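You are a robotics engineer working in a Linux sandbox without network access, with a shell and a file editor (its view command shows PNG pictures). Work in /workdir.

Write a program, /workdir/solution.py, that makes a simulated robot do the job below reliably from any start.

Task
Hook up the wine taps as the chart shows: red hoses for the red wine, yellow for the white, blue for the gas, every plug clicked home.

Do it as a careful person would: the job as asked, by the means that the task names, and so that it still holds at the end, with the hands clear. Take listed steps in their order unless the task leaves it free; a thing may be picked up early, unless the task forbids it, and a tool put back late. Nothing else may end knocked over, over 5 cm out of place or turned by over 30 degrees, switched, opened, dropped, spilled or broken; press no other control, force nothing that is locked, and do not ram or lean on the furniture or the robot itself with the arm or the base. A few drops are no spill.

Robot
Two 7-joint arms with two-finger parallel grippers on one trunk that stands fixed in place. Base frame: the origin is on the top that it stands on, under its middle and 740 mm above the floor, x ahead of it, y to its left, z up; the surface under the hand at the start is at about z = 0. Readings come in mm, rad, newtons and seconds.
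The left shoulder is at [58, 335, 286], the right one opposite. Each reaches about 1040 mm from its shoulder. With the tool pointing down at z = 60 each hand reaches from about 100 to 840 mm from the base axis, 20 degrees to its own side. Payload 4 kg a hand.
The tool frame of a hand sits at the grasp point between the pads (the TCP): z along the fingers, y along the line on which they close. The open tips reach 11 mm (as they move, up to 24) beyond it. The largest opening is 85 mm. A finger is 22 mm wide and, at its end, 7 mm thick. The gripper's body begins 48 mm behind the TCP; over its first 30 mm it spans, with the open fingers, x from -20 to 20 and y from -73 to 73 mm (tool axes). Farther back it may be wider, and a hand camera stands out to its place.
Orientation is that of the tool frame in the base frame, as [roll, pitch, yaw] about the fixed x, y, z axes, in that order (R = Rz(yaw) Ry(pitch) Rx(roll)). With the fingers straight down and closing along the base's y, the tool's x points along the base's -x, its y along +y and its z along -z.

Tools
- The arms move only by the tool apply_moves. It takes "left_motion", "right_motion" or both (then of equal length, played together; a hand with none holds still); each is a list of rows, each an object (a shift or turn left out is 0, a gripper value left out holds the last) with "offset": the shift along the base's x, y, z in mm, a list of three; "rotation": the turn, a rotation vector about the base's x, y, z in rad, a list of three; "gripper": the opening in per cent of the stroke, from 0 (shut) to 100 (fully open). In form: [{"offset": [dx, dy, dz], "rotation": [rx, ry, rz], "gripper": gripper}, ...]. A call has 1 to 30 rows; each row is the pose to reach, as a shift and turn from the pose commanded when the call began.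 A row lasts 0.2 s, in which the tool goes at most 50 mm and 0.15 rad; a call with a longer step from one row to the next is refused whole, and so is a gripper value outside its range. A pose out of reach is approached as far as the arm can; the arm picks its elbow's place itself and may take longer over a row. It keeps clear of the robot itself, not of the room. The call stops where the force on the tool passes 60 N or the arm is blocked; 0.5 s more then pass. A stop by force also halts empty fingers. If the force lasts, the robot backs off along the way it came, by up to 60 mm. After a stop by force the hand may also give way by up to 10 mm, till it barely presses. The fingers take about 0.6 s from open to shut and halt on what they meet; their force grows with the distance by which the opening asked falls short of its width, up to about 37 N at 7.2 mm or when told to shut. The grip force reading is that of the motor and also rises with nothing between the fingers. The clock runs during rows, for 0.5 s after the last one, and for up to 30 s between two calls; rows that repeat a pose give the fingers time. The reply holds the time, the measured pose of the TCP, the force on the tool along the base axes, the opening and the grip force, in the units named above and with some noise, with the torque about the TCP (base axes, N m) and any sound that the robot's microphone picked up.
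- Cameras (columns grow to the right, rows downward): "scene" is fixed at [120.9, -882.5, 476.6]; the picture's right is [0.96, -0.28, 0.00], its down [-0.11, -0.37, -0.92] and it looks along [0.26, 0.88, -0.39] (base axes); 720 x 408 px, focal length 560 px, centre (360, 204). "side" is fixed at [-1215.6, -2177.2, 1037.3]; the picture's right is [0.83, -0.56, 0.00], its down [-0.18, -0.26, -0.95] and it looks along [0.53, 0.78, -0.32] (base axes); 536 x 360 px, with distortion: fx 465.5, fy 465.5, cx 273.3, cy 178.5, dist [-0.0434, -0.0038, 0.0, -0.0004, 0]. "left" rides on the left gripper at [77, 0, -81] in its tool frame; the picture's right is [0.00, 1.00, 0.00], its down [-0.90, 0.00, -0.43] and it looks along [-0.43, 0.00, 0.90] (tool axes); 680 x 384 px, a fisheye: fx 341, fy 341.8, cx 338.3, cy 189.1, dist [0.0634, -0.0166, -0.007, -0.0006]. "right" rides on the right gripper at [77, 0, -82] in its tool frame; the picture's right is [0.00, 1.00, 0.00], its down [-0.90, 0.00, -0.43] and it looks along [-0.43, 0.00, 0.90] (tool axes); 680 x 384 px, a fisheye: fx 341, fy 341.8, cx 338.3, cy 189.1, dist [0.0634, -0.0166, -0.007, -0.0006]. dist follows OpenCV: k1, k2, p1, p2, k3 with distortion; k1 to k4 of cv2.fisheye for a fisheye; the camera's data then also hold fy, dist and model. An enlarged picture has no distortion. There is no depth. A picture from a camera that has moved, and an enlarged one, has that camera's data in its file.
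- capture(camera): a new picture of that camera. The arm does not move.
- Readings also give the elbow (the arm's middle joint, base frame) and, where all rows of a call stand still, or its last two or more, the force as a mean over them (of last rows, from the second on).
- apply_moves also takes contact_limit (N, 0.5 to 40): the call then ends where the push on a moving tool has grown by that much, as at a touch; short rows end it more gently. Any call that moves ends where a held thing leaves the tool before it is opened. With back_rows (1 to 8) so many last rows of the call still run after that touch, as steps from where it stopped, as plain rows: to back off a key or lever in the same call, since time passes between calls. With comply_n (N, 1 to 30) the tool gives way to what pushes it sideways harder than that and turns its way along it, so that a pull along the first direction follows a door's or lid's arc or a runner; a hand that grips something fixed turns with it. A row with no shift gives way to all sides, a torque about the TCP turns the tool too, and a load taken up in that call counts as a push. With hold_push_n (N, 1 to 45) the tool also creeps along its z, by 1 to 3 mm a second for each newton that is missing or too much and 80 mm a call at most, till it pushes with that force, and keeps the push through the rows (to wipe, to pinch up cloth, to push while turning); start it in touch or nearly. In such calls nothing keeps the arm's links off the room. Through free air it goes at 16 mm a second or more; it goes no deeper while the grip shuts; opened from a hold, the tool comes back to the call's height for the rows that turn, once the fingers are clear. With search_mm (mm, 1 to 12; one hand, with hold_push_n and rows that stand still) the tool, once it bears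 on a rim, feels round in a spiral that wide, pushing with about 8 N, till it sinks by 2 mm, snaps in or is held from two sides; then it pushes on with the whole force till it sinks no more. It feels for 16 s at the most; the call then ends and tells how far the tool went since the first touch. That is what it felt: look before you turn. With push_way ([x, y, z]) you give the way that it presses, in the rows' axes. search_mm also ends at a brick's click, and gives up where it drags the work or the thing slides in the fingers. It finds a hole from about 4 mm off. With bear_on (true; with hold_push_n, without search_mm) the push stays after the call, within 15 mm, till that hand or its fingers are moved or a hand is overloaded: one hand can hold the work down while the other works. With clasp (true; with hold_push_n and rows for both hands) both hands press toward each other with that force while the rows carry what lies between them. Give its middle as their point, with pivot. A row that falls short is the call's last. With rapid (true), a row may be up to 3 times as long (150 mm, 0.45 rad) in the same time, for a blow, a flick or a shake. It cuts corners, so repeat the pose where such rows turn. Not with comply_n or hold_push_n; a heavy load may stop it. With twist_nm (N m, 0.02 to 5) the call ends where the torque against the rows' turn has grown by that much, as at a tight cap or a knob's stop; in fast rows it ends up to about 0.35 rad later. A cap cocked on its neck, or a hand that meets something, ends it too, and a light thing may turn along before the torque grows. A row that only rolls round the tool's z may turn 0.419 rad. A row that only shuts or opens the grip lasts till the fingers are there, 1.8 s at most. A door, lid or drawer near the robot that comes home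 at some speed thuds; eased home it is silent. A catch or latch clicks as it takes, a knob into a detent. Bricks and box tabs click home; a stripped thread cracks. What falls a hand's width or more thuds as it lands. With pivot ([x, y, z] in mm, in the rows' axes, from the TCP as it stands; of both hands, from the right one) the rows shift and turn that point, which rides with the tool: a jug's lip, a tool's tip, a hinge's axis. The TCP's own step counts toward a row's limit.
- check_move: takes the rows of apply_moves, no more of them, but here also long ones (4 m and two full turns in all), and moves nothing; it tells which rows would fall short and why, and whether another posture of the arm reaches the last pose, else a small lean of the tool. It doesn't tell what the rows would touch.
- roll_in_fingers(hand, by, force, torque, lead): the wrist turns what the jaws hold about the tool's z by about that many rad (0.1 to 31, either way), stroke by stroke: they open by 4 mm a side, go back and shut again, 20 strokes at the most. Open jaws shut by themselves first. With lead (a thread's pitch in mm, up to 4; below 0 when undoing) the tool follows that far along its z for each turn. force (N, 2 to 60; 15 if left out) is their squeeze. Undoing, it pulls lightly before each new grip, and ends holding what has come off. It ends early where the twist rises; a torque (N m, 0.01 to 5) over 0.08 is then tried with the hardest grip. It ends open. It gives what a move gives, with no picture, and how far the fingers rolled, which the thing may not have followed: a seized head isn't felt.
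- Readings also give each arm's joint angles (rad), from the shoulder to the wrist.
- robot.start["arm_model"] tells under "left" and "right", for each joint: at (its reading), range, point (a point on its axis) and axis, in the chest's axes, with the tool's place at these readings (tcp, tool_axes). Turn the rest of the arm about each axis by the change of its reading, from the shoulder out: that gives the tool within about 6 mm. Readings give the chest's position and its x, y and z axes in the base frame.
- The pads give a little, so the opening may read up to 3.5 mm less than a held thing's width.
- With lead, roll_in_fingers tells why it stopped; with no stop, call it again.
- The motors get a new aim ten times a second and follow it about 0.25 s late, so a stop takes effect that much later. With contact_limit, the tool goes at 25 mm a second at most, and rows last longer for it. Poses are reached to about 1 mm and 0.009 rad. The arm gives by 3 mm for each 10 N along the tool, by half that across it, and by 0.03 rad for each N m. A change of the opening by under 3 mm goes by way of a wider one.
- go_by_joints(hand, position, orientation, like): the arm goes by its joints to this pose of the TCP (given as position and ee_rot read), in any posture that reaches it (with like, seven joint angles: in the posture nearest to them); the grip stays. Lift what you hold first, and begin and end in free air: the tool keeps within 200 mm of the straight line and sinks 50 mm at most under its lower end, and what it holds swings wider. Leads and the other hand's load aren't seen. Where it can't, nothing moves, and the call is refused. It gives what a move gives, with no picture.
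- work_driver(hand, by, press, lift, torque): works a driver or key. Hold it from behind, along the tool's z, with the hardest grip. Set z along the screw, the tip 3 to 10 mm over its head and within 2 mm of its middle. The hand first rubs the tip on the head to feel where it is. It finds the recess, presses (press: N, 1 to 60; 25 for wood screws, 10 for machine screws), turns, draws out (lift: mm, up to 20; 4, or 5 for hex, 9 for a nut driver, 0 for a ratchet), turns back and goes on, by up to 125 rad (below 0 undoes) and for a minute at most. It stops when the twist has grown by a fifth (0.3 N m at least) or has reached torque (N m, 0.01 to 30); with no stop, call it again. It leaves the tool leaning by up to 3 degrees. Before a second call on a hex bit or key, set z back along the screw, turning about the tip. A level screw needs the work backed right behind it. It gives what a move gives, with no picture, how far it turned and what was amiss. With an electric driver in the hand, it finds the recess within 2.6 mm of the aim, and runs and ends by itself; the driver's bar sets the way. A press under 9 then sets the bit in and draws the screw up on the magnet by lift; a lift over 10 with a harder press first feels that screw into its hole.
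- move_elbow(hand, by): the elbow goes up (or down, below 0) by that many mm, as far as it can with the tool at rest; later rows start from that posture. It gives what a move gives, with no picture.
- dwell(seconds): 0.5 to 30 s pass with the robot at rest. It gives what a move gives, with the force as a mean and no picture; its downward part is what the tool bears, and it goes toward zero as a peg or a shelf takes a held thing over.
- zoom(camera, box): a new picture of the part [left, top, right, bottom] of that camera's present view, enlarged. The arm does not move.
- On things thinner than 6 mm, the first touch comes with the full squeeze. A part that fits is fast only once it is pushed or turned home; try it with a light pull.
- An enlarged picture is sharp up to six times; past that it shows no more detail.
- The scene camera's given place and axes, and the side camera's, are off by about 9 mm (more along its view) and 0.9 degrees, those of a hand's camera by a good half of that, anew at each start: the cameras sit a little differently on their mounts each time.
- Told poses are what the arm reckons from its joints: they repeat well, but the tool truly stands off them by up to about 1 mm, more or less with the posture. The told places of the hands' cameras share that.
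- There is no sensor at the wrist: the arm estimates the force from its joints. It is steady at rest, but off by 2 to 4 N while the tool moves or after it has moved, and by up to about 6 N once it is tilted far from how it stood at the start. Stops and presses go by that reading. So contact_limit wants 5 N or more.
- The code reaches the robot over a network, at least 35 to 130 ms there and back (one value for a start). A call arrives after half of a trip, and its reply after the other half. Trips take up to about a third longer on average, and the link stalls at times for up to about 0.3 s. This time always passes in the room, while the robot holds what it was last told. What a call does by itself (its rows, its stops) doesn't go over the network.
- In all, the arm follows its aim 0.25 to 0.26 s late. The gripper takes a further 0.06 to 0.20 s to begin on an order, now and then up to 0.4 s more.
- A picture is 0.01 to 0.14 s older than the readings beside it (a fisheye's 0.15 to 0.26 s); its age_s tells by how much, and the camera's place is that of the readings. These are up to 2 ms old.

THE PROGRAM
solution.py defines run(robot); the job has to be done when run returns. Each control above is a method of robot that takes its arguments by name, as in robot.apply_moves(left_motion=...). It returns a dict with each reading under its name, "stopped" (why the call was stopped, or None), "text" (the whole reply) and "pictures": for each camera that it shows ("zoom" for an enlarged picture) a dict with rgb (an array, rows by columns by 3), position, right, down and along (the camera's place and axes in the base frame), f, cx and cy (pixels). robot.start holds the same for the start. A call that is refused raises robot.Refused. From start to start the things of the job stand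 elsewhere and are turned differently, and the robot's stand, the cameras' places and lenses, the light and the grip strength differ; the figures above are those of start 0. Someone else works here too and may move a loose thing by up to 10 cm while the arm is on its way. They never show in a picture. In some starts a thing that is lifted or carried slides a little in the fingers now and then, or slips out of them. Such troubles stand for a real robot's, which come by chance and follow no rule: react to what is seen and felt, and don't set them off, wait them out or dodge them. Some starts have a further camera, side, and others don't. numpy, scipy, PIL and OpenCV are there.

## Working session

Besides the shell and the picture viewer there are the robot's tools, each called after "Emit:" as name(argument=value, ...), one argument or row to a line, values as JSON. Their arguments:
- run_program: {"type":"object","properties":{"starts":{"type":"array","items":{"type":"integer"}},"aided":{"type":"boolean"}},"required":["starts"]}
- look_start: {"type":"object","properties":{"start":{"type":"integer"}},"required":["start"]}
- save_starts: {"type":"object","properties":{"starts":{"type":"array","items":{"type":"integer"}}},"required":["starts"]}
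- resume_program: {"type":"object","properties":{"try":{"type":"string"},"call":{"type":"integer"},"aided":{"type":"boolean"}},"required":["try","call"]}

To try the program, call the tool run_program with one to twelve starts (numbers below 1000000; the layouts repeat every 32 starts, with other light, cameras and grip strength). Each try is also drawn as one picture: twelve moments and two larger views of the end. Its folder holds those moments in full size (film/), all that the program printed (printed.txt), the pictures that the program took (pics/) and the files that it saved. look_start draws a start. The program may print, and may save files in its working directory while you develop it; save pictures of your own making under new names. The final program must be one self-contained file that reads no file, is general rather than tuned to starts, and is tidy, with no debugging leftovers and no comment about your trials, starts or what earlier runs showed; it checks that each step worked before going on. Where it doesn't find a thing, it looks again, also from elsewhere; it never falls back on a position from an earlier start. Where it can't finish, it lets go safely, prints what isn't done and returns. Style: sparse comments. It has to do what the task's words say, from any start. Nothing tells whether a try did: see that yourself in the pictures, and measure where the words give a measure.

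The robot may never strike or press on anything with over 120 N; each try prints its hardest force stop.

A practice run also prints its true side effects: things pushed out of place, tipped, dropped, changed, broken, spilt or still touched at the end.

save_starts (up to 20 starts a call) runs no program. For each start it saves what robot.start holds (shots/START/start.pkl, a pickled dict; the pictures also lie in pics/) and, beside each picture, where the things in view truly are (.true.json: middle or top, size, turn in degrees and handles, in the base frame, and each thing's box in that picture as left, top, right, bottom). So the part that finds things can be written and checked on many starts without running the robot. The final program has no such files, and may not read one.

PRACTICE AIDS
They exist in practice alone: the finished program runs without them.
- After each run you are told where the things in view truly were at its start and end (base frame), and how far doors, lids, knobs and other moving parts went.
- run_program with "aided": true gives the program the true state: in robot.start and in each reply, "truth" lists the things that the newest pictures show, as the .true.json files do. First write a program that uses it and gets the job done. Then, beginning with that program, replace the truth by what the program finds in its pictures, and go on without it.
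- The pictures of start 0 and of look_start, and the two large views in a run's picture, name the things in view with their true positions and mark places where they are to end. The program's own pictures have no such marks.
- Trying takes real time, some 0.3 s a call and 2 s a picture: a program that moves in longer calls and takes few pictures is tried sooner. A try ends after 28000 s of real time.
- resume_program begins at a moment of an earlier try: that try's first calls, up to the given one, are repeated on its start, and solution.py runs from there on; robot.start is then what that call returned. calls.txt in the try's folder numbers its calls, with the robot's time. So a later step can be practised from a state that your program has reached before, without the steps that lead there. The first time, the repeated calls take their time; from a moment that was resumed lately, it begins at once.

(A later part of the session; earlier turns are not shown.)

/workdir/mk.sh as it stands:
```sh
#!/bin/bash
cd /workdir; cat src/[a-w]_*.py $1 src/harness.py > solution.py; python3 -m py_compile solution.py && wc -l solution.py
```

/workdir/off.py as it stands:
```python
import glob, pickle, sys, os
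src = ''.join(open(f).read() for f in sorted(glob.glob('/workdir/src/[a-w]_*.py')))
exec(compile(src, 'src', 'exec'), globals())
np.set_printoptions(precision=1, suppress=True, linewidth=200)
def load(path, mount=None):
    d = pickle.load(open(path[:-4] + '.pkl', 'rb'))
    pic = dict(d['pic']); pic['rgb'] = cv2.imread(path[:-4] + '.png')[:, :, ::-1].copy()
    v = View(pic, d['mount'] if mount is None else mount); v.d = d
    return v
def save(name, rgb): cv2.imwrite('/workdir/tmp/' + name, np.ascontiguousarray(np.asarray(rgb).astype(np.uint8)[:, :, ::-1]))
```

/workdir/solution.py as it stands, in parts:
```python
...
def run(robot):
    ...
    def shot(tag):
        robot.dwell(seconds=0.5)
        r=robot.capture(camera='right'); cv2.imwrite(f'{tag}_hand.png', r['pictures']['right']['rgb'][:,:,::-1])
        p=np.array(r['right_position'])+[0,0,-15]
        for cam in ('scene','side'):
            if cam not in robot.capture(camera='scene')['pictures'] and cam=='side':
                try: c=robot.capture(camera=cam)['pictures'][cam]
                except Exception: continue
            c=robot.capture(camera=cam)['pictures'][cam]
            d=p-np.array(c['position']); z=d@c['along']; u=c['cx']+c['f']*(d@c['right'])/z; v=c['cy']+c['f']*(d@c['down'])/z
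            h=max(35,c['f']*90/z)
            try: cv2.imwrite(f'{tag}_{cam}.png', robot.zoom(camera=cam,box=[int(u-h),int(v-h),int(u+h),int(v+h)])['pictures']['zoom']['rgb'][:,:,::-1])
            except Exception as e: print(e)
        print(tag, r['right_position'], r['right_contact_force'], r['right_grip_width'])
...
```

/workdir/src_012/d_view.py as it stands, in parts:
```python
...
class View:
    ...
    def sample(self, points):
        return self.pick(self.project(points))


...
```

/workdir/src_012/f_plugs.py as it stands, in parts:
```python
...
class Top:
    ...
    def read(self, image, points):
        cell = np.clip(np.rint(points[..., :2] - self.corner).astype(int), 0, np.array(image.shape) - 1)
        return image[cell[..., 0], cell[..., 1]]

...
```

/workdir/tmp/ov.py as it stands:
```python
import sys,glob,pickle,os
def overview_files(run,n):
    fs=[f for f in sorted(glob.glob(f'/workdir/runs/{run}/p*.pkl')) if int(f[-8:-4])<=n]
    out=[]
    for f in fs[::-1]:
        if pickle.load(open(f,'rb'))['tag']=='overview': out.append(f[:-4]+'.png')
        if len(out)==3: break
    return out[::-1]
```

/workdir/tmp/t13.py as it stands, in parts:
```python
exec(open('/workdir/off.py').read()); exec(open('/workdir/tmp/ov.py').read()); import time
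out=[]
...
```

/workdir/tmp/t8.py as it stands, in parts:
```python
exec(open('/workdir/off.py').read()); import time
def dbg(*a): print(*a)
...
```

```bash
cd /workdir && python3 - <<'E'
s=open('solution.py').read()
s=s.replace("robot.dwell(seconds=0.5)\n        r=robot.capture(camera='right'); cv2.imwrite(f'{tag}_hand.png', r['pictures']['right']['rgb'][:,:,::-1])","r=robot.dwell(seconds=0.5)\n        cv2.imwrite(f'{tag}_hand.png', robot.capture(camera='right')['pictures']['right']['rgb'][:,:,::-1])")
i=s.index("            if cam not in"); j=s.index("            d=p-")
s=s[:i]+"            try: c=robot.capture(camera=cam)['pictures'][cam]\n            except Exception: continue\n"+s[j:]
open('solution.py','w').write(s)
E
```

```text
(no output)
```

Emit:
resume_program(
  try="012_start8",
  call=490,
)

```text
start 8: the program ran to its end; ended at 784 s after 27 calls; force stops 0; side effects: wt hose red is still touched; picture: runs/014_start8/film.png
truly, at the start (base frame, mm): red hose middle [230.0, 404.0, 4.0]; red plug middle [338.0, 460.0, 9.0], turned -87.0 degrees; red plug middle [344.0, 360.0, 9.0], turned -87.0 degrees; yellow hose middle [246.0, 167.0, 4.0]; yellow plug middle [356.0, 217.0, 9.0], turned -89.0 degrees; yellow plug middle [359.0, 125.0, 9.0], turned -87.0 degrees; red hose middle [250.0, 220.0, 5.0]; red plug middle [361.0, 258.0, 8.0], turned -94.0 degrees; red plug middle [360.0, 197.0, 9.0], turned -77.0 degrees; yellow hose middle [195.0, -60.0, 4.0]; yellow plug middle [289.0, 18.0, 9.0], turned -74.0 degrees; yellow plug middle [316.0, -78.0, 9.0], turned -74.0 degrees; blue hose middle [231.0, -308.0, 4.0]; blue plug middle [301.0, -181.0, 9.0], turned -65.0 degrees; blue plug middle [374.0, -335.0, 9.0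], turned -65.0 degrees; white wine box middle [498.0, 320.0, 110.0], turned -90.0 degrees
truly, at the end (base frame, mm): red hose middle [230.0, 404.0, 4.0]; red plug middle [338.0, 460.0, 9.0], turned -87.0 degrees; red plug middle [344.0, 360.0, 9.0], turned -87.0 degrees; yellow hose middle [304.0, 210.0, 56.0]; yellow plug middle [404.0, 319.0, 45.0], turned -88.0 degrees; yellow plug middle [404.0, 154.0, 45.0], turned -88.0 degrees; red hose middle [277.0, 113.0, 72.0]; red plug middle [404.0, 105.0, 45.0], turned -91.0 degrees; red plug middle [331.0, 159.0, 40.0], turned -37.0 degrees; yellow hose middle [304.0, -58.0, 29.0]; yellow plug middle [404.0, 55.0, 45.0], turned -90.0 degrees; yellow plug middle [404.0, -172.0, 45.0], turned -90.0 degrees; blue hose middle [231.0, -308.0, 4.0]; blue plug middle [301.0, -181.0, 9.0], turned -65.0 degrees; blue plug middle [374.0, -335.0, 9.0], turned -65.0 degrees; white wine box middle [498.0, 320.0, 110.0], turned -90.0 degrees
a [214.9, 54.9, 26.1] [2.5, -0.2, 0.2] 22.8
b [214.5, 54.9, 66.0] [2.7, -1.1, -0.7] 22.8
c [214.5, 54.9, 66.0] [2.3, -1.4, 0.0] 60.1
d [214.5, 54.9, 116.0] [2.1, 0.1, 0.3] 60.1
```

```bash
cd /workdir && ls runs/014_start8; python3 - <<'E'
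import cv2,numpy as np,os
rows=[]
for t in 'abcd':
    r=[]
    for c in ('hand','scene','side'):
        f=f'runs/014_start8/{t}_{c}.png'
        if os.path.exists(f):
            im=cv2.imread(f); r.append(cv2.resize(im,(int(im.shape[1]*384/im.shape[0]),384)))
    rows.append(np.hstack(r))
cv2.imwrite('tmp/m.png',np.vstack(rows))
E
```

```text
a_hand.png
a_scene.png
a_side.png
b_hand.png
b_scene.png
b_side.png
c_hand.png
c_scene.png
c_side.png
calls.txt
d_hand.png
d_scene.png
d_side.png
film
film.png
pics
printed.txt
solution.py
```

View /workdir/tmp/m.png

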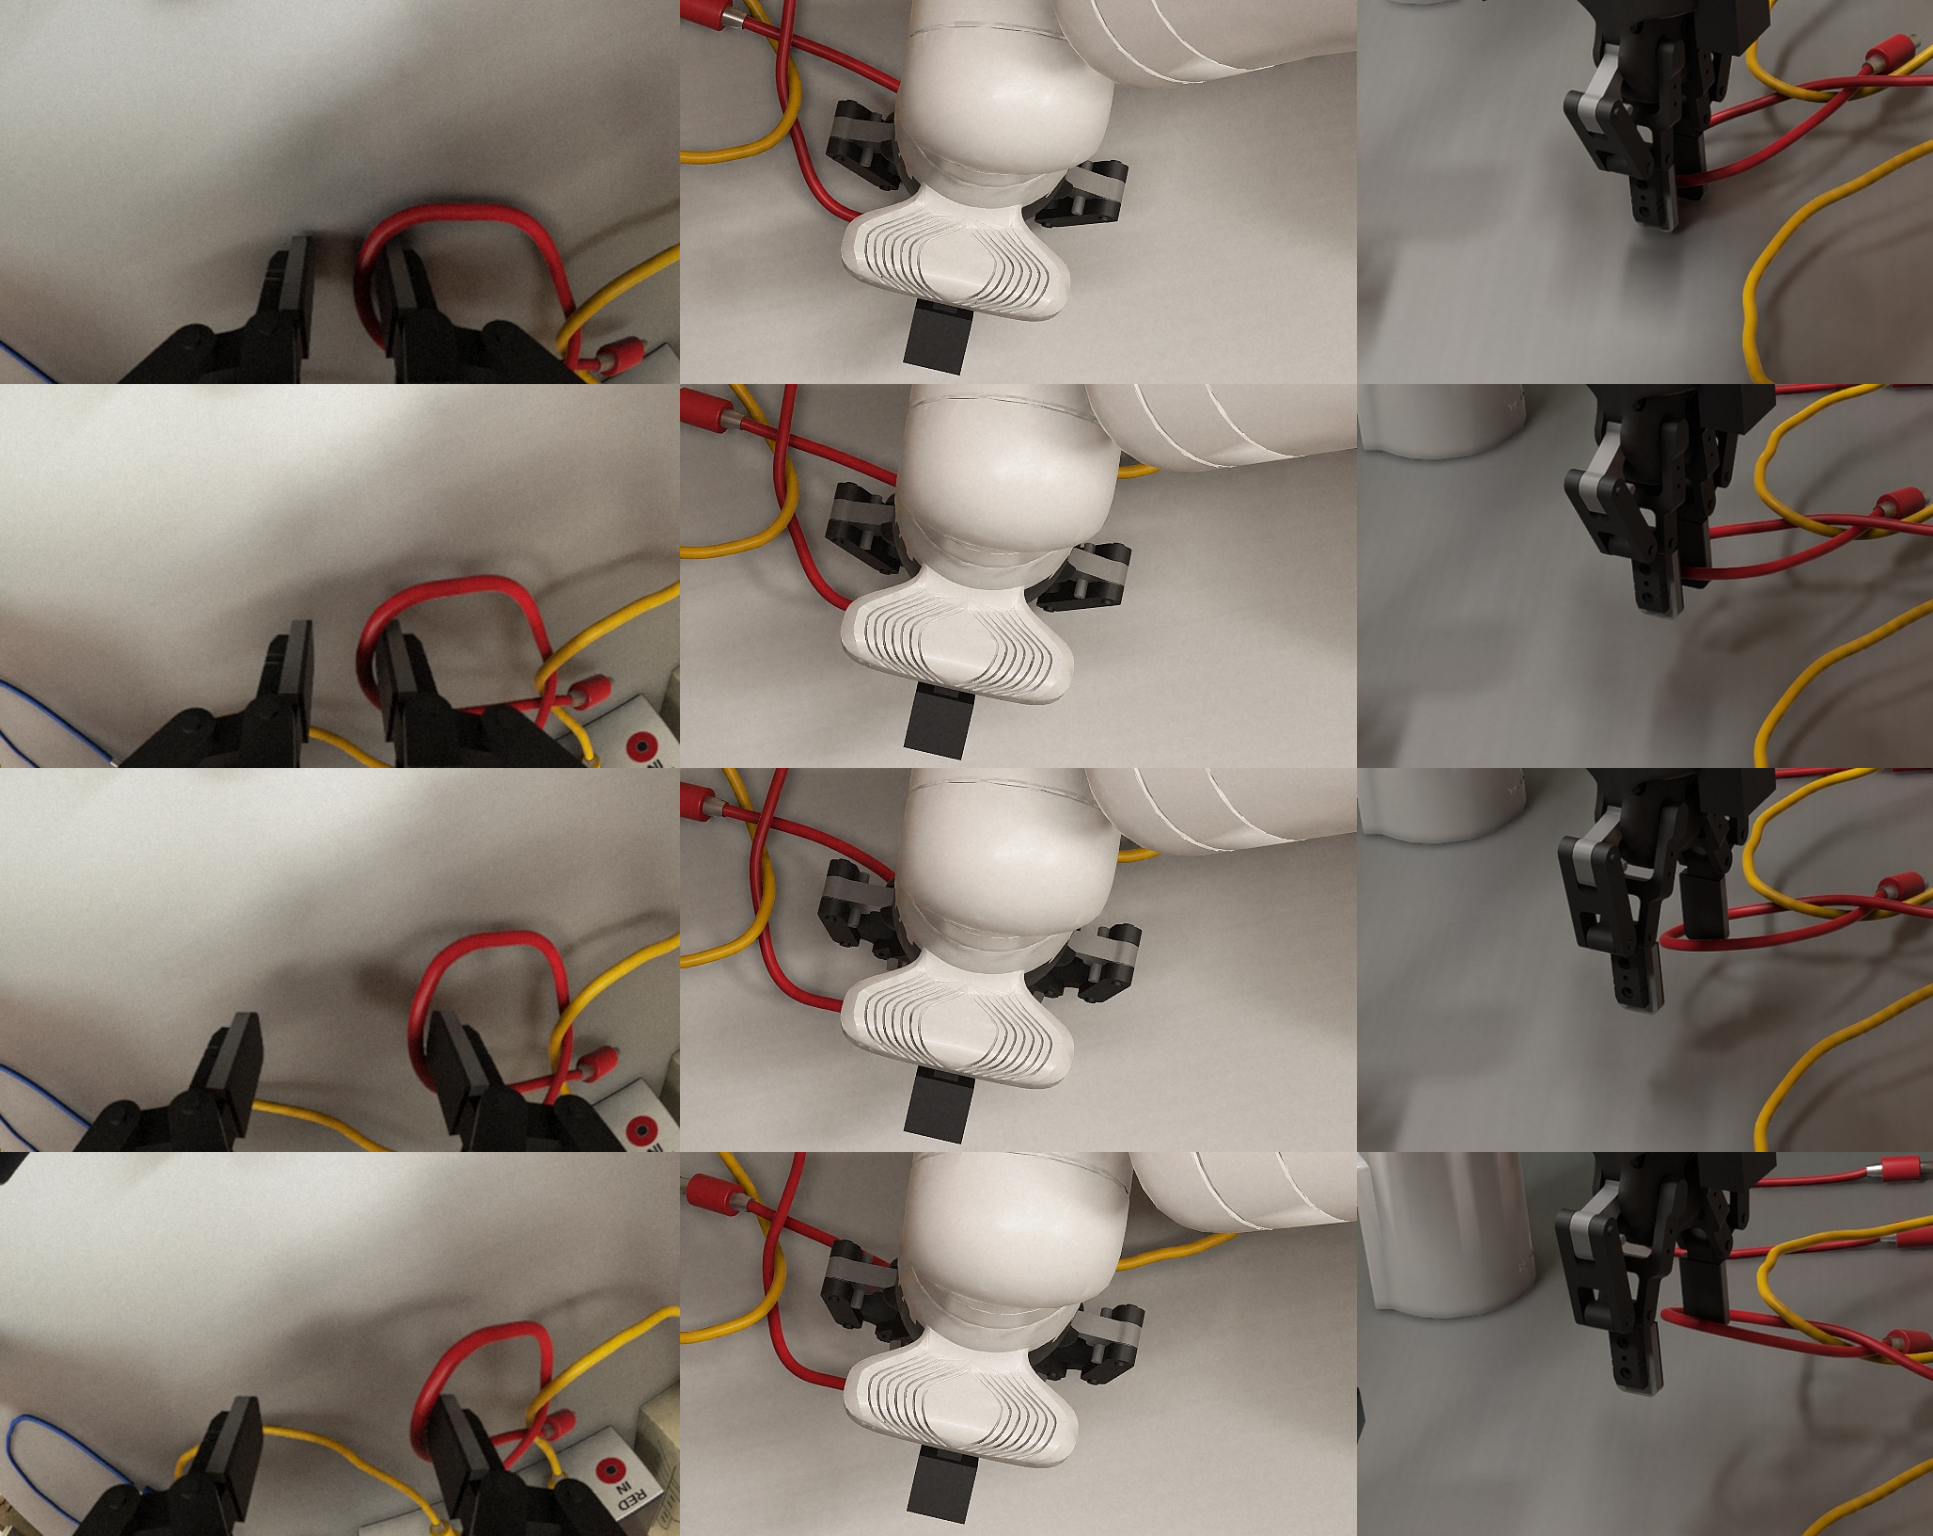

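```bash
cd /workdir && ./mk.sh && cat > tmp/t23.py <<'E'
exec(open('/workdir/off.py').read()); exec(open('/workdir/tmp/ov.py').read())
run=sys.argv[1]; y0=float(sys.argv[2]); ims=[]
for n in sys.argv[3:]:
    vs=[load(f) for f in overview_files(run,int(n))]; ys=np.array([v.p[1] for v in vs])
    x,y=np.meshgrid(np.arange(440,130,-.8),np.arange(y0+200,y0-200,-.8),indexing='ij'); P=np.dstack([x,y,np.full_like(y,8.5)])
    v=vs[abs(ys-y0).argmin()]; im=np.ascontiguousarray(v.sample(P)); cv2.putText(im,n,(5,380),0,1,(255,255,255),2); ims.append(im)
while len(ims)%4: ims.append(ims[0]*0)
save('m.png',np.vstack([np.hstack(ims[i:i+4]) for i in range(0,len(ims),4)]))
E
timeout 200 python3 tmp/t23.py 012_start8 230 142 180 203 226 252 302 351 401 441 479 510 609
```

```text
1418 solution.py
```

View /workdir/tmp/m.png

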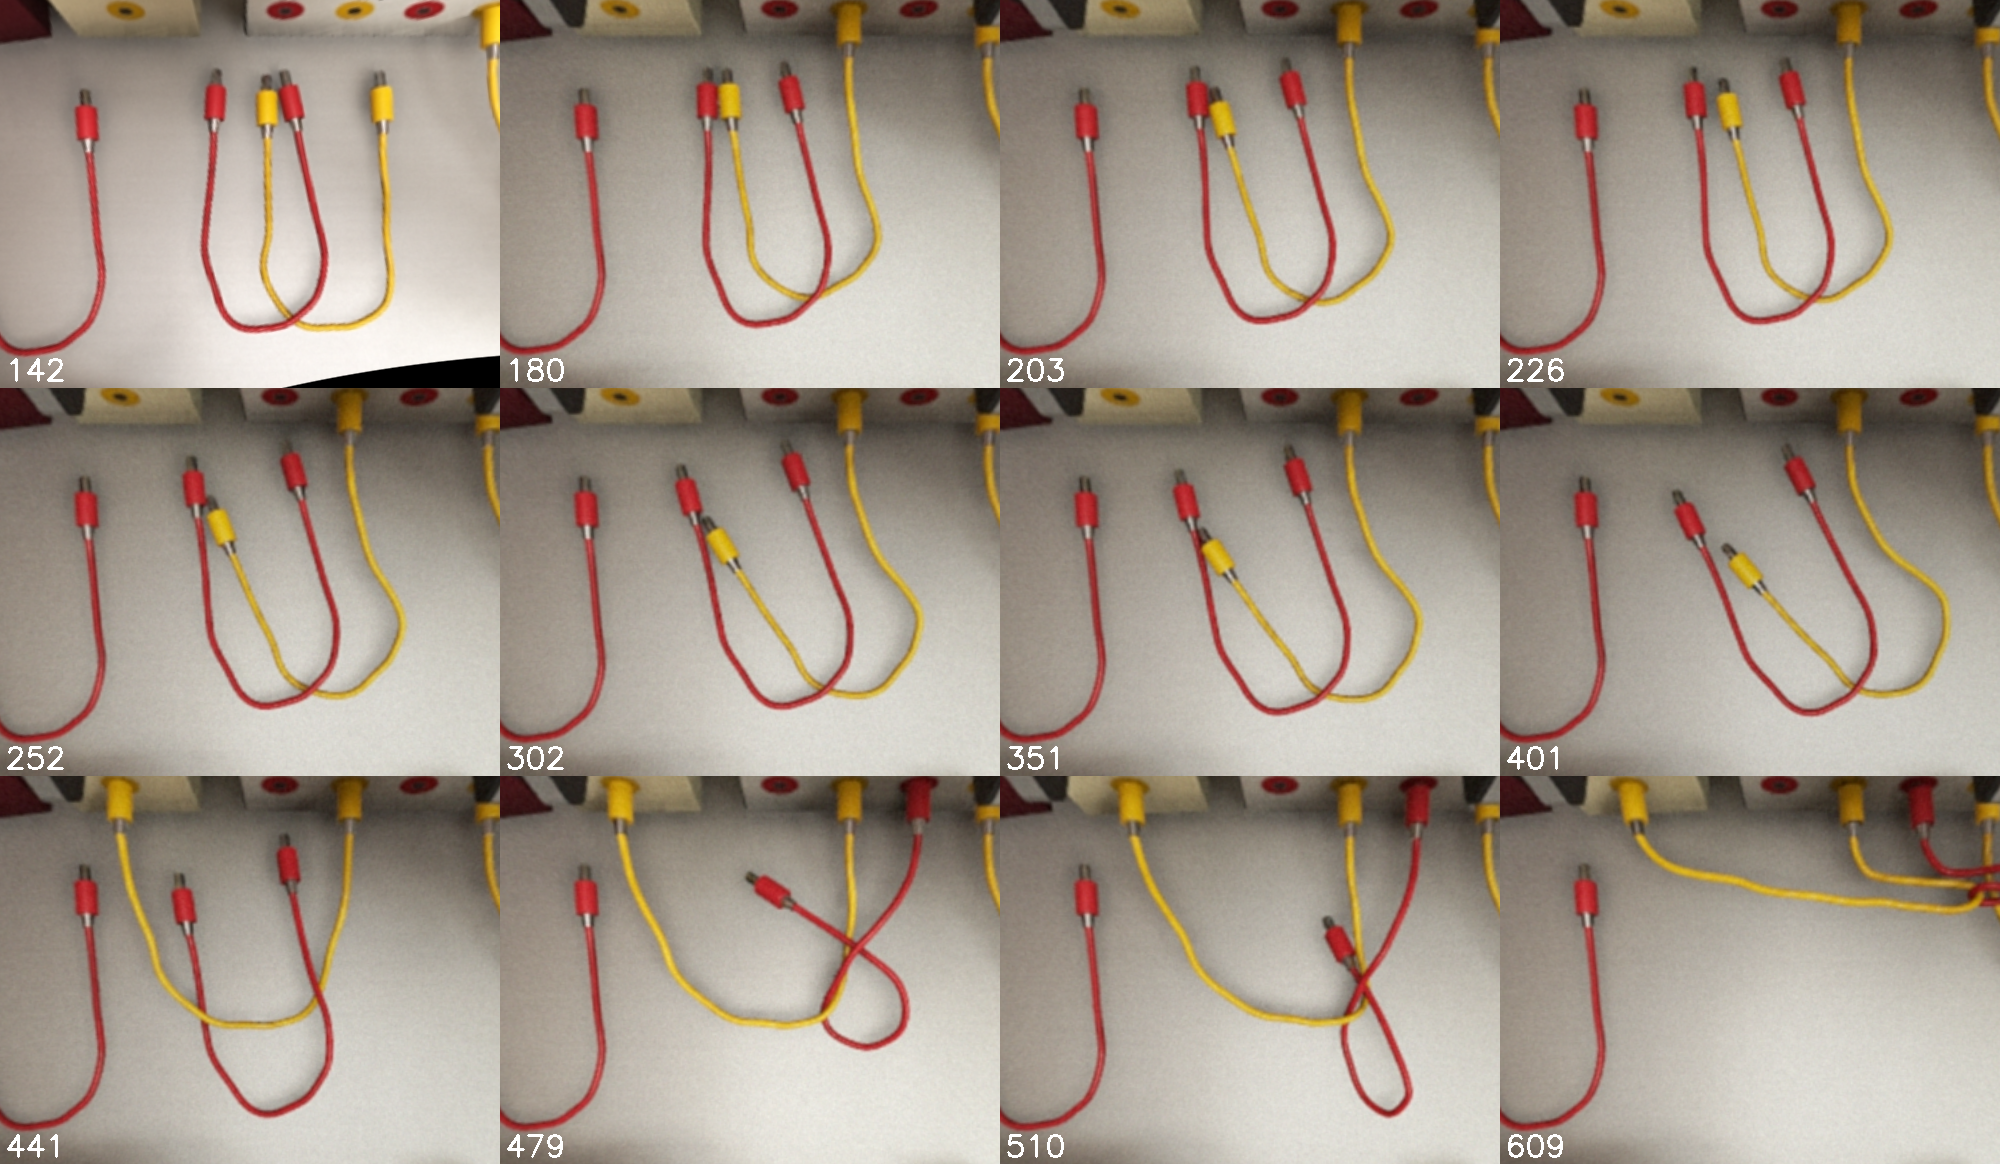

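```bash
cd /workdir && timeout 200 python3 tmp/t23.py 012_start24 160 81 233 269 292 334 388 411 474 509 544 584 609; for s in 4 9 12 16 19 23; do echo == $s; grep -E "SHIFT|CONNECT|SETBACK|CAUGHT|heard: [^s]|False|PRESS|REFUSED|stopped \(|aside|inspect.*None" runs/012_start$s/log.txt | cut -c1-120; done
```

```text
== 4
  [71] CONNECT red [333.5 -47.6   8.4] 7 [0. 0. 0.]
  [108] SHIFT red [333.3  43.    8.4] [313.1  16.6   8.4] [ 12. -24.   2.]
  [123] t=181.5 apply_moves heard: thud
  [134] SHIFT red [390.9 -38.1   8.4] [321.8 -62.9   8.4] [-48.  36.   2.]
  [160] SHIFT red [332.2  11.8   8.4] [275.4 -38.6   8.4] [ 12. -48.   2.]
  [183] CONNECT red [354.1 -50.2   8.4] 4 [0. 0. 0.]
  [194] SETBACK the fingers came down on something
  [206] CONNECT red [354.5 -49.5   8.4] 4 [0. 0. 0.]
  [242] CONNECT red [241.  151.    8.4] 2 [0. 0. 0.]
  [281] CONNECT red [289.  268.5   8.4] 0 [0. 0. 0.]
  [321] CONNECT yellow [345.  -11.8   8.4] 3 [  3.2 -19.7   0. ]
  [335] aside [1.6, -3.5, -0.6] None
  [364] CONNECT yellow [329.  191.1   8.4] 1 [0. 0. 0.]
  [405] CONNECT blue [ 291.6 -265.8    8.4] 6 [0. 0. 0.]
  [442] CONNECT blue [ 321.8 -366.6    8.4] 9 [0. 0. 0.]
  [479] CONNECT yellow [ 344.5 -104.     8.4] 5 [-11.7  32.1   0. ]
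  [492] aside [-1.0, 2.0, -1.6] None
  [518] SHIFT yellow [ 358.8 -196.     8.4] [ 230.2 -135.8    8.4] [-36. 108.   2.]
  [541] CONNECT yellow [ 351.5 -152.5    8.4] 8 [0. 0. 0.]
== 9
  [77] CONNECT blue [ 241.3 -137.1    8.4] 6 [0. 0. 0.]
  [115] SHIFT blue [ 228.5 -307.5    8.4] None [24.6 13.8  2. ]
  [141] CONNECT blue [ 263.4 -300.2    8.4] 9 [0. 0. 0.]
  [177] CONNECT red [322.5 312.4   8.4] 2 [0. 0. 0.]
  [216] CONNECT red [289.5 308.2   8.4] 0 [0. 0. 0.]
  [254] CONNECT yellow [279.4 -82.4   8.4] 5 [-8.6  8.4  0. ]
  [268] aside [-1.6, 0.2, 0.2] None
  [296] CONNECT yellow [ 350.5 -166.6    8.4] 8 [0. 0. 0.]
  [334] CONNECT yellow [284.  130.9   8.4] 3 [ 2.4 23.9  0. ]
  [349] aside [-1.6, 1.2, 0.1] None
  [377] SHIFT yellow [339.8 254.    8.4] None [-36.  -23.9   2. ]
  [403] SHIFT yellow [339.6 244.4   8.4] [299.2 243.3   8.4] [-36. -24.   2.]
  [427] SHIFT yellow [339.6 245.9   8.4] [281.4 240.8   8.4] [-36. -36.   2.]
  [450] SHIFT yellow [339.7 257.4   8.4] [266.9 243.1   8.4] [-36. -24.   2.]
  [465] CAUGHT
  [479] SHIFT yellow [355.5 277.5   8.4] [325.8 266.8   8.4] [-48.8 -33.8   2. ]
  [502] CONNECT yellow [308.7 239.8   8.4] 1 [0. 0. 0.]
  [542] CONNECT red [279.  -32.1   8.4] 7 [2.3 7.7 0. ]
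  [557] aside [0.1, 0.2, -0.2] None
  [585] CONNECT red [287.1 -14.2   8.4] 4 [0. 0. 0.]
== 12
  [67] CONNECT blue [ 332.1 -330.3    8.4] 6 [0. 0. 0.]
  [101] CONNECT blue [ 348.7 -460.2    8.4] 9 [0. 0. 0.]
  [135] CONNECT yellow [313.8 115.8   8.4] 1 [0. 0. 0.]
  [173] CONNECT yellow [353.5 -17.6   8.4] 3 [0. 0. 0.]
  [209] CONNECT red [322.3 155.4   8.4] 2 [0. 0. 0.]
  [246] CONNECT red [321.  206.4   8.4] 0 [0. 0. 0.]
  [285] CONNECT yellow [ 294.8 -117.8    8.4] 5 [0. 0. 0.]
  [324] CONNECT yellow [ 323.8 -286.1    8.4] 8 [0. 0. 0.]
  [360] SHIFT red [370.8 -43.5   8.4] [238.1 -39.    8.4] [-60. -36.   2.]
  [383] CONNECT red [311.  -60.    8.4] 4 [ 0.7 -8.   0. ]
  [396] aside [1.2, 2.0, -0.2] None
  [421] SETBACK no plug that could go in next was found
  [435] inspect 7 False None
  [446] SHIFT red [ 377.2 -197.     8.4] [ 260.1 -179.5    8.4] [-72.  60.   2.]
  [469] SHIFT red [ 298.8 -220.2    8.4] [ 258.  -185.6    8.4] [-36.  48.   2.]
  [492] SHIFT red [ 299.3 -218.5    8.4] [ 249.5 -177.8    8.4] [-24.  60.   2.]
  [515] SHIFT red [ 327.2 -211.2    8.4] [ 261.6 -178.7    8.4] [-24.  72.   2.]
  [541] SHIFT red [ 361.5 -199.     8.4] [ 240.1 -177.6    8.4] [-48.  72.   2.]
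  [564] SHIFT red [ 354.2 -184.4    8.4] [ 261.5 -173.3    8.4] [-60.  48.   2.]
  [588] CONNECT red [ 335.  -185.8    8.4] 7 [-8.7 60.3  0. ]
  [601] aside [-1.2, 3.6, -0.3] None
== 16
  [77] CONNECT red [355.2  32.    8.4] 4 [0. 0. 0.]
  [115] CONNECT red [ 372.5 -119.7    8.4] 7 [0. 0. 0.]
  [155] CONNECT red [243.6 150.4   8.4] 2 [0. 0. 0.]
  [191] CONNECT red [268.  250.8   8.4] 0 [0. 0. 0.]
  [227] CONNECT yellow [284.7  -4.3   8.4] 3 [0. 0. 0.]
  [262] SHIFT yellow [240.5 164.4   8.4] [228.3 133.3   8.4] [-26.6 -20.6   2. ]
  [277] t=448.0 apply_moves heard: thud
  [287] SHIFT yellow [283.8 163.6   8.4] [248.5 120.5   8.4] [  0. -12.   2.]
  [313] CONNECT yellow [292.7 145.5   8.4] 1 [0. 0. 0.]
  [352] CONNECT blue [ 308.  -312.1    8.4] 6 [0. 0. 0.]
  [389] CONNECT blue [ 310.9 -421.8    8.4] 9 [0. 0. 0.]
  [429] CONNECT yellow [ 319.9 -131.     8.4] 5 [-1.   3.9  0. ]
  [442] aside [0.0, 1.3, -2.6] None
  [467] SHIFT yellow [ 366.1 -237.4    8.4] [ 235.2 -185.2    8.4] [-36. 108.   2.]
  [490] CONNECT yellow [ 351.3 -215.6    8.4] 8 [0. 0. 0.]
== 19
  [72] CONNECT yellow [289.2 159.    8.4] 3 [0. 0. 0.]
  [109] CONNECT yellow [301.5 235.8   8.4] 1 [0. 0. 0.]
  [147] CONNECT red [358.  314.9   8.4] 2 [0. 0. 0.]
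  [181] CONNECT red [305.  313.8   8.4] 0 [0. 0. 0.]
  [217] CONNECT blue [ 277.7 -121.8    8.4] 6 [0. 0. 0.]
  [253] CONNECT blue [ 274.5 -303.5    8.4] 9 [0. 0. 0.]
  [287] CONNECT yellow [ 390.7 -205.2    8.4] 8 [0. 0. 0.]
  [324] SHIFT yellow [ 358.3 -108.6    8.4] [ 256.7 -157.6    8.4] [-24. -48.   2.]
  [347] CONNECT yellow [ 329.4 -145.     8.4] 5 [0. 0. 0.]
  [381] SHIFT red [366.1  74.4   8.4] [234.6  66.2   8.4] [-48. -60.   2.]
  [404] CONNECT red [315.5  35.4   8.4] 4 [ 1.  -3.9  0. ]
  [417] aside [1.2, -0.3, 0.0] None
  [444] SHIFT red [391.  -55.7   8.4] [298.5 -66.3   8.4] [-72.  24.   2.]
  [467] CONNECT red [ 337.8 -135.4    8.4] 7 [0. 0. 0.]
== 23
  [84] CONNECT blue [ 335.  -134.6    8.4] 6 [0. 0. 0.]
  [121] CONNECT blue [ 310.5 -300.5    8.4] 9 [0. 0. 0.]
  [155] CONNECT red [346.  370.    8.4] 0 [0. 0. 0.]
  [199] CONNECT red [381.8 247.    8.4] 2 [0. 0. 0.]
  [236] CONNECT yellow [254.5 -58.4   8.4] 5 [0. 0. 0.]
  [274] SHIFT yellow [ 380.7 -144.6    8.4] [ 348.3 -140.1    8.4] [-24.1 -24.5   2. ]
  [298] CONNECT yellow [ 360.7 -176.3    8.4] 8 [0. 0. 0.]
  [335] CONNECT red [320.2  61.9   8.4] 4 [0. 0. 0.]
  [370] SHIFT red [ 318.5 -124.8    8.4] [259.4 -88.6   8.4] [-36.  72.   2.]
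  [395] SHIFT red [253.8 -96.7   8.4] [237.3 -68.9   8.4] [-12.  -0.   2.]
  [406] t=646.4 apply_moves heard: thud
  [419] SHIFT red [ 253.8 -107.1    8.4] [226.1 -73.6   8.4] [-12.  12.   2.]
  [443] CONNECT red [ 225.7 -118.2    8.4] 7 [0. 0. 0.]
  [484] CONNECT yellow [249.2 133.5   8.4] 1 [0. 0. 0.]
  [522] SHIFT yellow [298.3 -45.9   8.4] [260.9  39.3   8.4] [-36.  36.   2.]
  [548] CONNECT yellow [271.7   4.1   8.4] 3 [0. 0. 0.]
```

View /workdir/tmp/m.png

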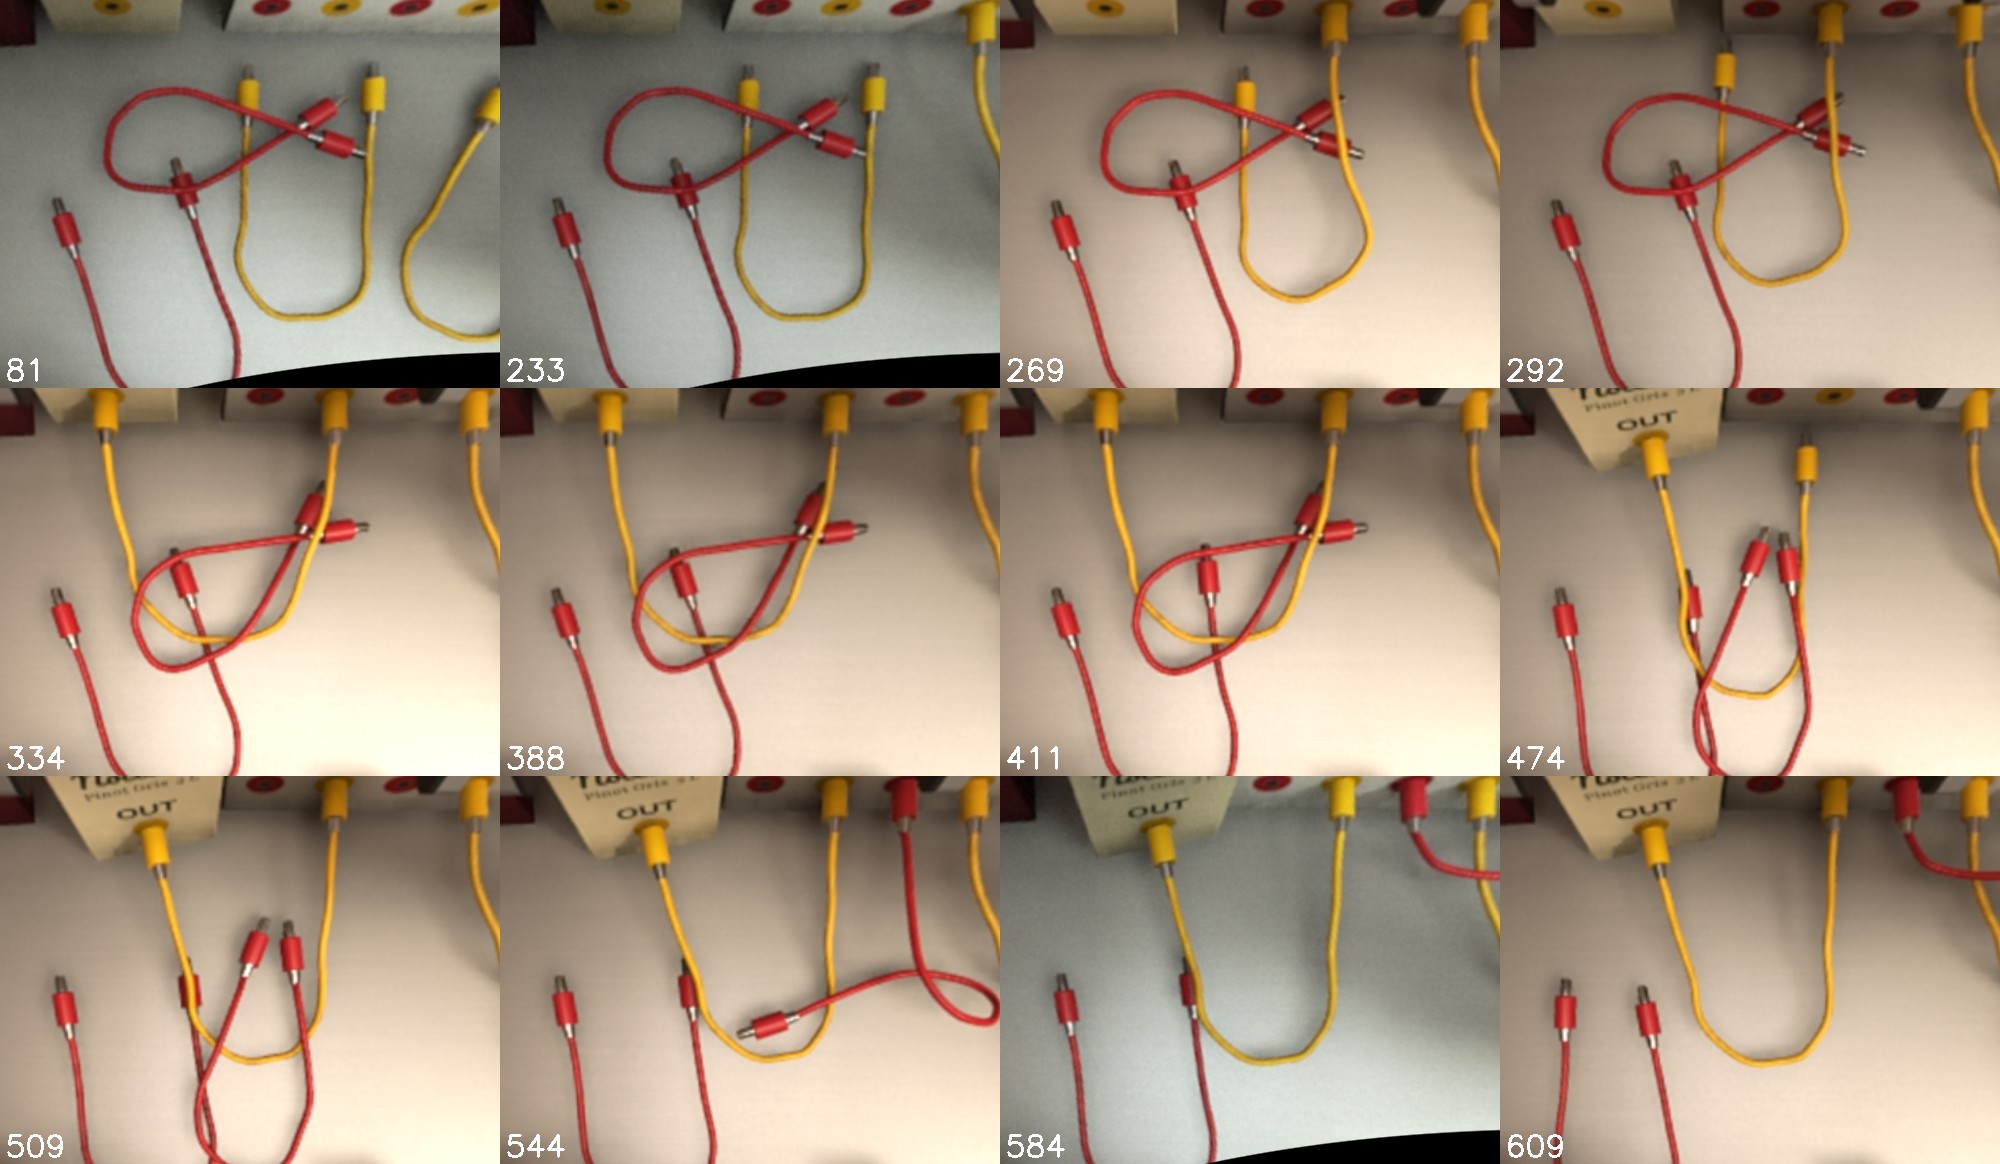

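```bash
cd /workdir && ls runs | tr '\n' ' '; cat src/x_survey.py; ls runs/009_start9 | head -50 | tr '\n' ' '
```

```text
002_start1 004_start0 005_start0 005_start1 006_start0 007_start0 008_start0 008_start10 008_start12 008_start24 008_start4 008_start5 008_start8 009_start10 009_start14 009_start15 009_start16 009_start23 009_start24 009_start5 009_start8 009_start9 010_start0 010_start12 010_start4 011_start10 011_start12 011_start14 011_start15 011_start4 011_start5 011_start8 011_start9 012_start12 012_start16 012_start19 012_start23 012_start24 012_start4 012_start8 012_start9 013_start8 014_start8 
class Job:
    def __init__(self, robot):
        self.arms = Arms(robot); self.sockets = []
def park_pose(hand):
    p, R = pose(380, 330 * SIDE[hand], 650, 0, 45)
    return p, R @ turn(2, -50 * SIDE[hand])
def tour(hand, x):
    s = SIDE[hand]
    return [pose(x - 105, -20 * s, 170, 0, 25), pose(x - 95, -10 * s, 135, -25 * s, 20), pose(x - 95, -50 * s, 135, 25 * s, 20), pose(x - 65, -20 * s, 135), pose(x - 115, -40 * s, 115, 0, 40)]
def run(robot):
    job = Job(robot); a = job.arms
    for h in SIDE:
        p, R = a.pose(h); a.move(h, (np.array([290, p[1], 430.]), R))
    for h in SIDE: a.swing_to(h, park_pose(h))
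    for h in ('left', 'right'):
        seen = []; s = SIDE[h]
        a.swing_to(h, pose(260, 200 * s, 300, 0, 10))
        for y in (200, 0, -220):
            a.move(h, pose(260, y * s, 300, 0, 10)); seen += sight_rings(a.look(h))
        m, S, e = adjust(seen); print(m, e, ' '.join(f'{k.colour[0]}{k.centre[:2]}' for k in S))
        x, y, _ = np.median([k.centre for k in S], axis=0); y = S[4].centre[1]
        if h == 'left':
            a.move(h, pose(x - 110, y, 380, 0, 35)); a.look(h, np.array([x + 220, y, 180]), 460)
        a.move(h, pose(x - 110, -20 * s, 280, 0, 10))
        for w in tour(h, x):
            print(strain(h, [a.aim[h], w]))
            if not a.try_move(h, w): seen += sight_rings(a.look(h))
        m, S, e = adjust(seen); print(m, e, ' '.join(f'{k.colour[0]}{k.centre[:2]}' for k in S))
        a.mount[h] = m; job.sockets = S
        a.move(h, pose(x - 110, -20 * s, 280))
        for yy in (-200, 30, 260):
            w = pose(x - 105, yy * s, 270, 0, -15); print(strain(h, [a.aim[h], w]))
            if not a.try_move(h, w): overview(a, h)
        if h == 'left':
            a.swing_to(h, park_pose(h))
    T = [t for t in SPY.truth if 'plug' in t['name']] if SPY.truth else []
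    print(T[:1])
def overview(a, h):
    a.look(h)
calls.txt calls_full.txt film film.png log.txt p0008.pkl p0008.png p0011.pkl p0011.png p0014.pkl p0014.png p0017.pkl p0017.png p0021.pkl p0021.png p0024.pkl p0024.png p0027.pkl p0027.png p0030.pkl p0030.png p0033.pkl p0033.png p0037.pkl p0037.png p0040.pkl p0040.png p0043.pkl p0043.png p0048.pkl p0048.png p0051.pkl p0051.png p0054.pkl p0054.png p0058.pkl p0058.png p0061.pkl p0061.png p0064.pkl p0064.png p0067.pkl p0067.png p0070.pkl p0070.png p0074.pkl p0074.png p0077.pkl p0077.png p0080.pkl 
```

```bash
cd /workdir && timeout 200 python3 tmp/t23.py 012_start12 -220 360 383 421 446 469 492 541 588; sed -n '/\[41[0-9]\]/,/\[446\]/p' runs/012_start12/log.txt | cut -c1-200 | grep -v inspect
```

```text
(no output)
```

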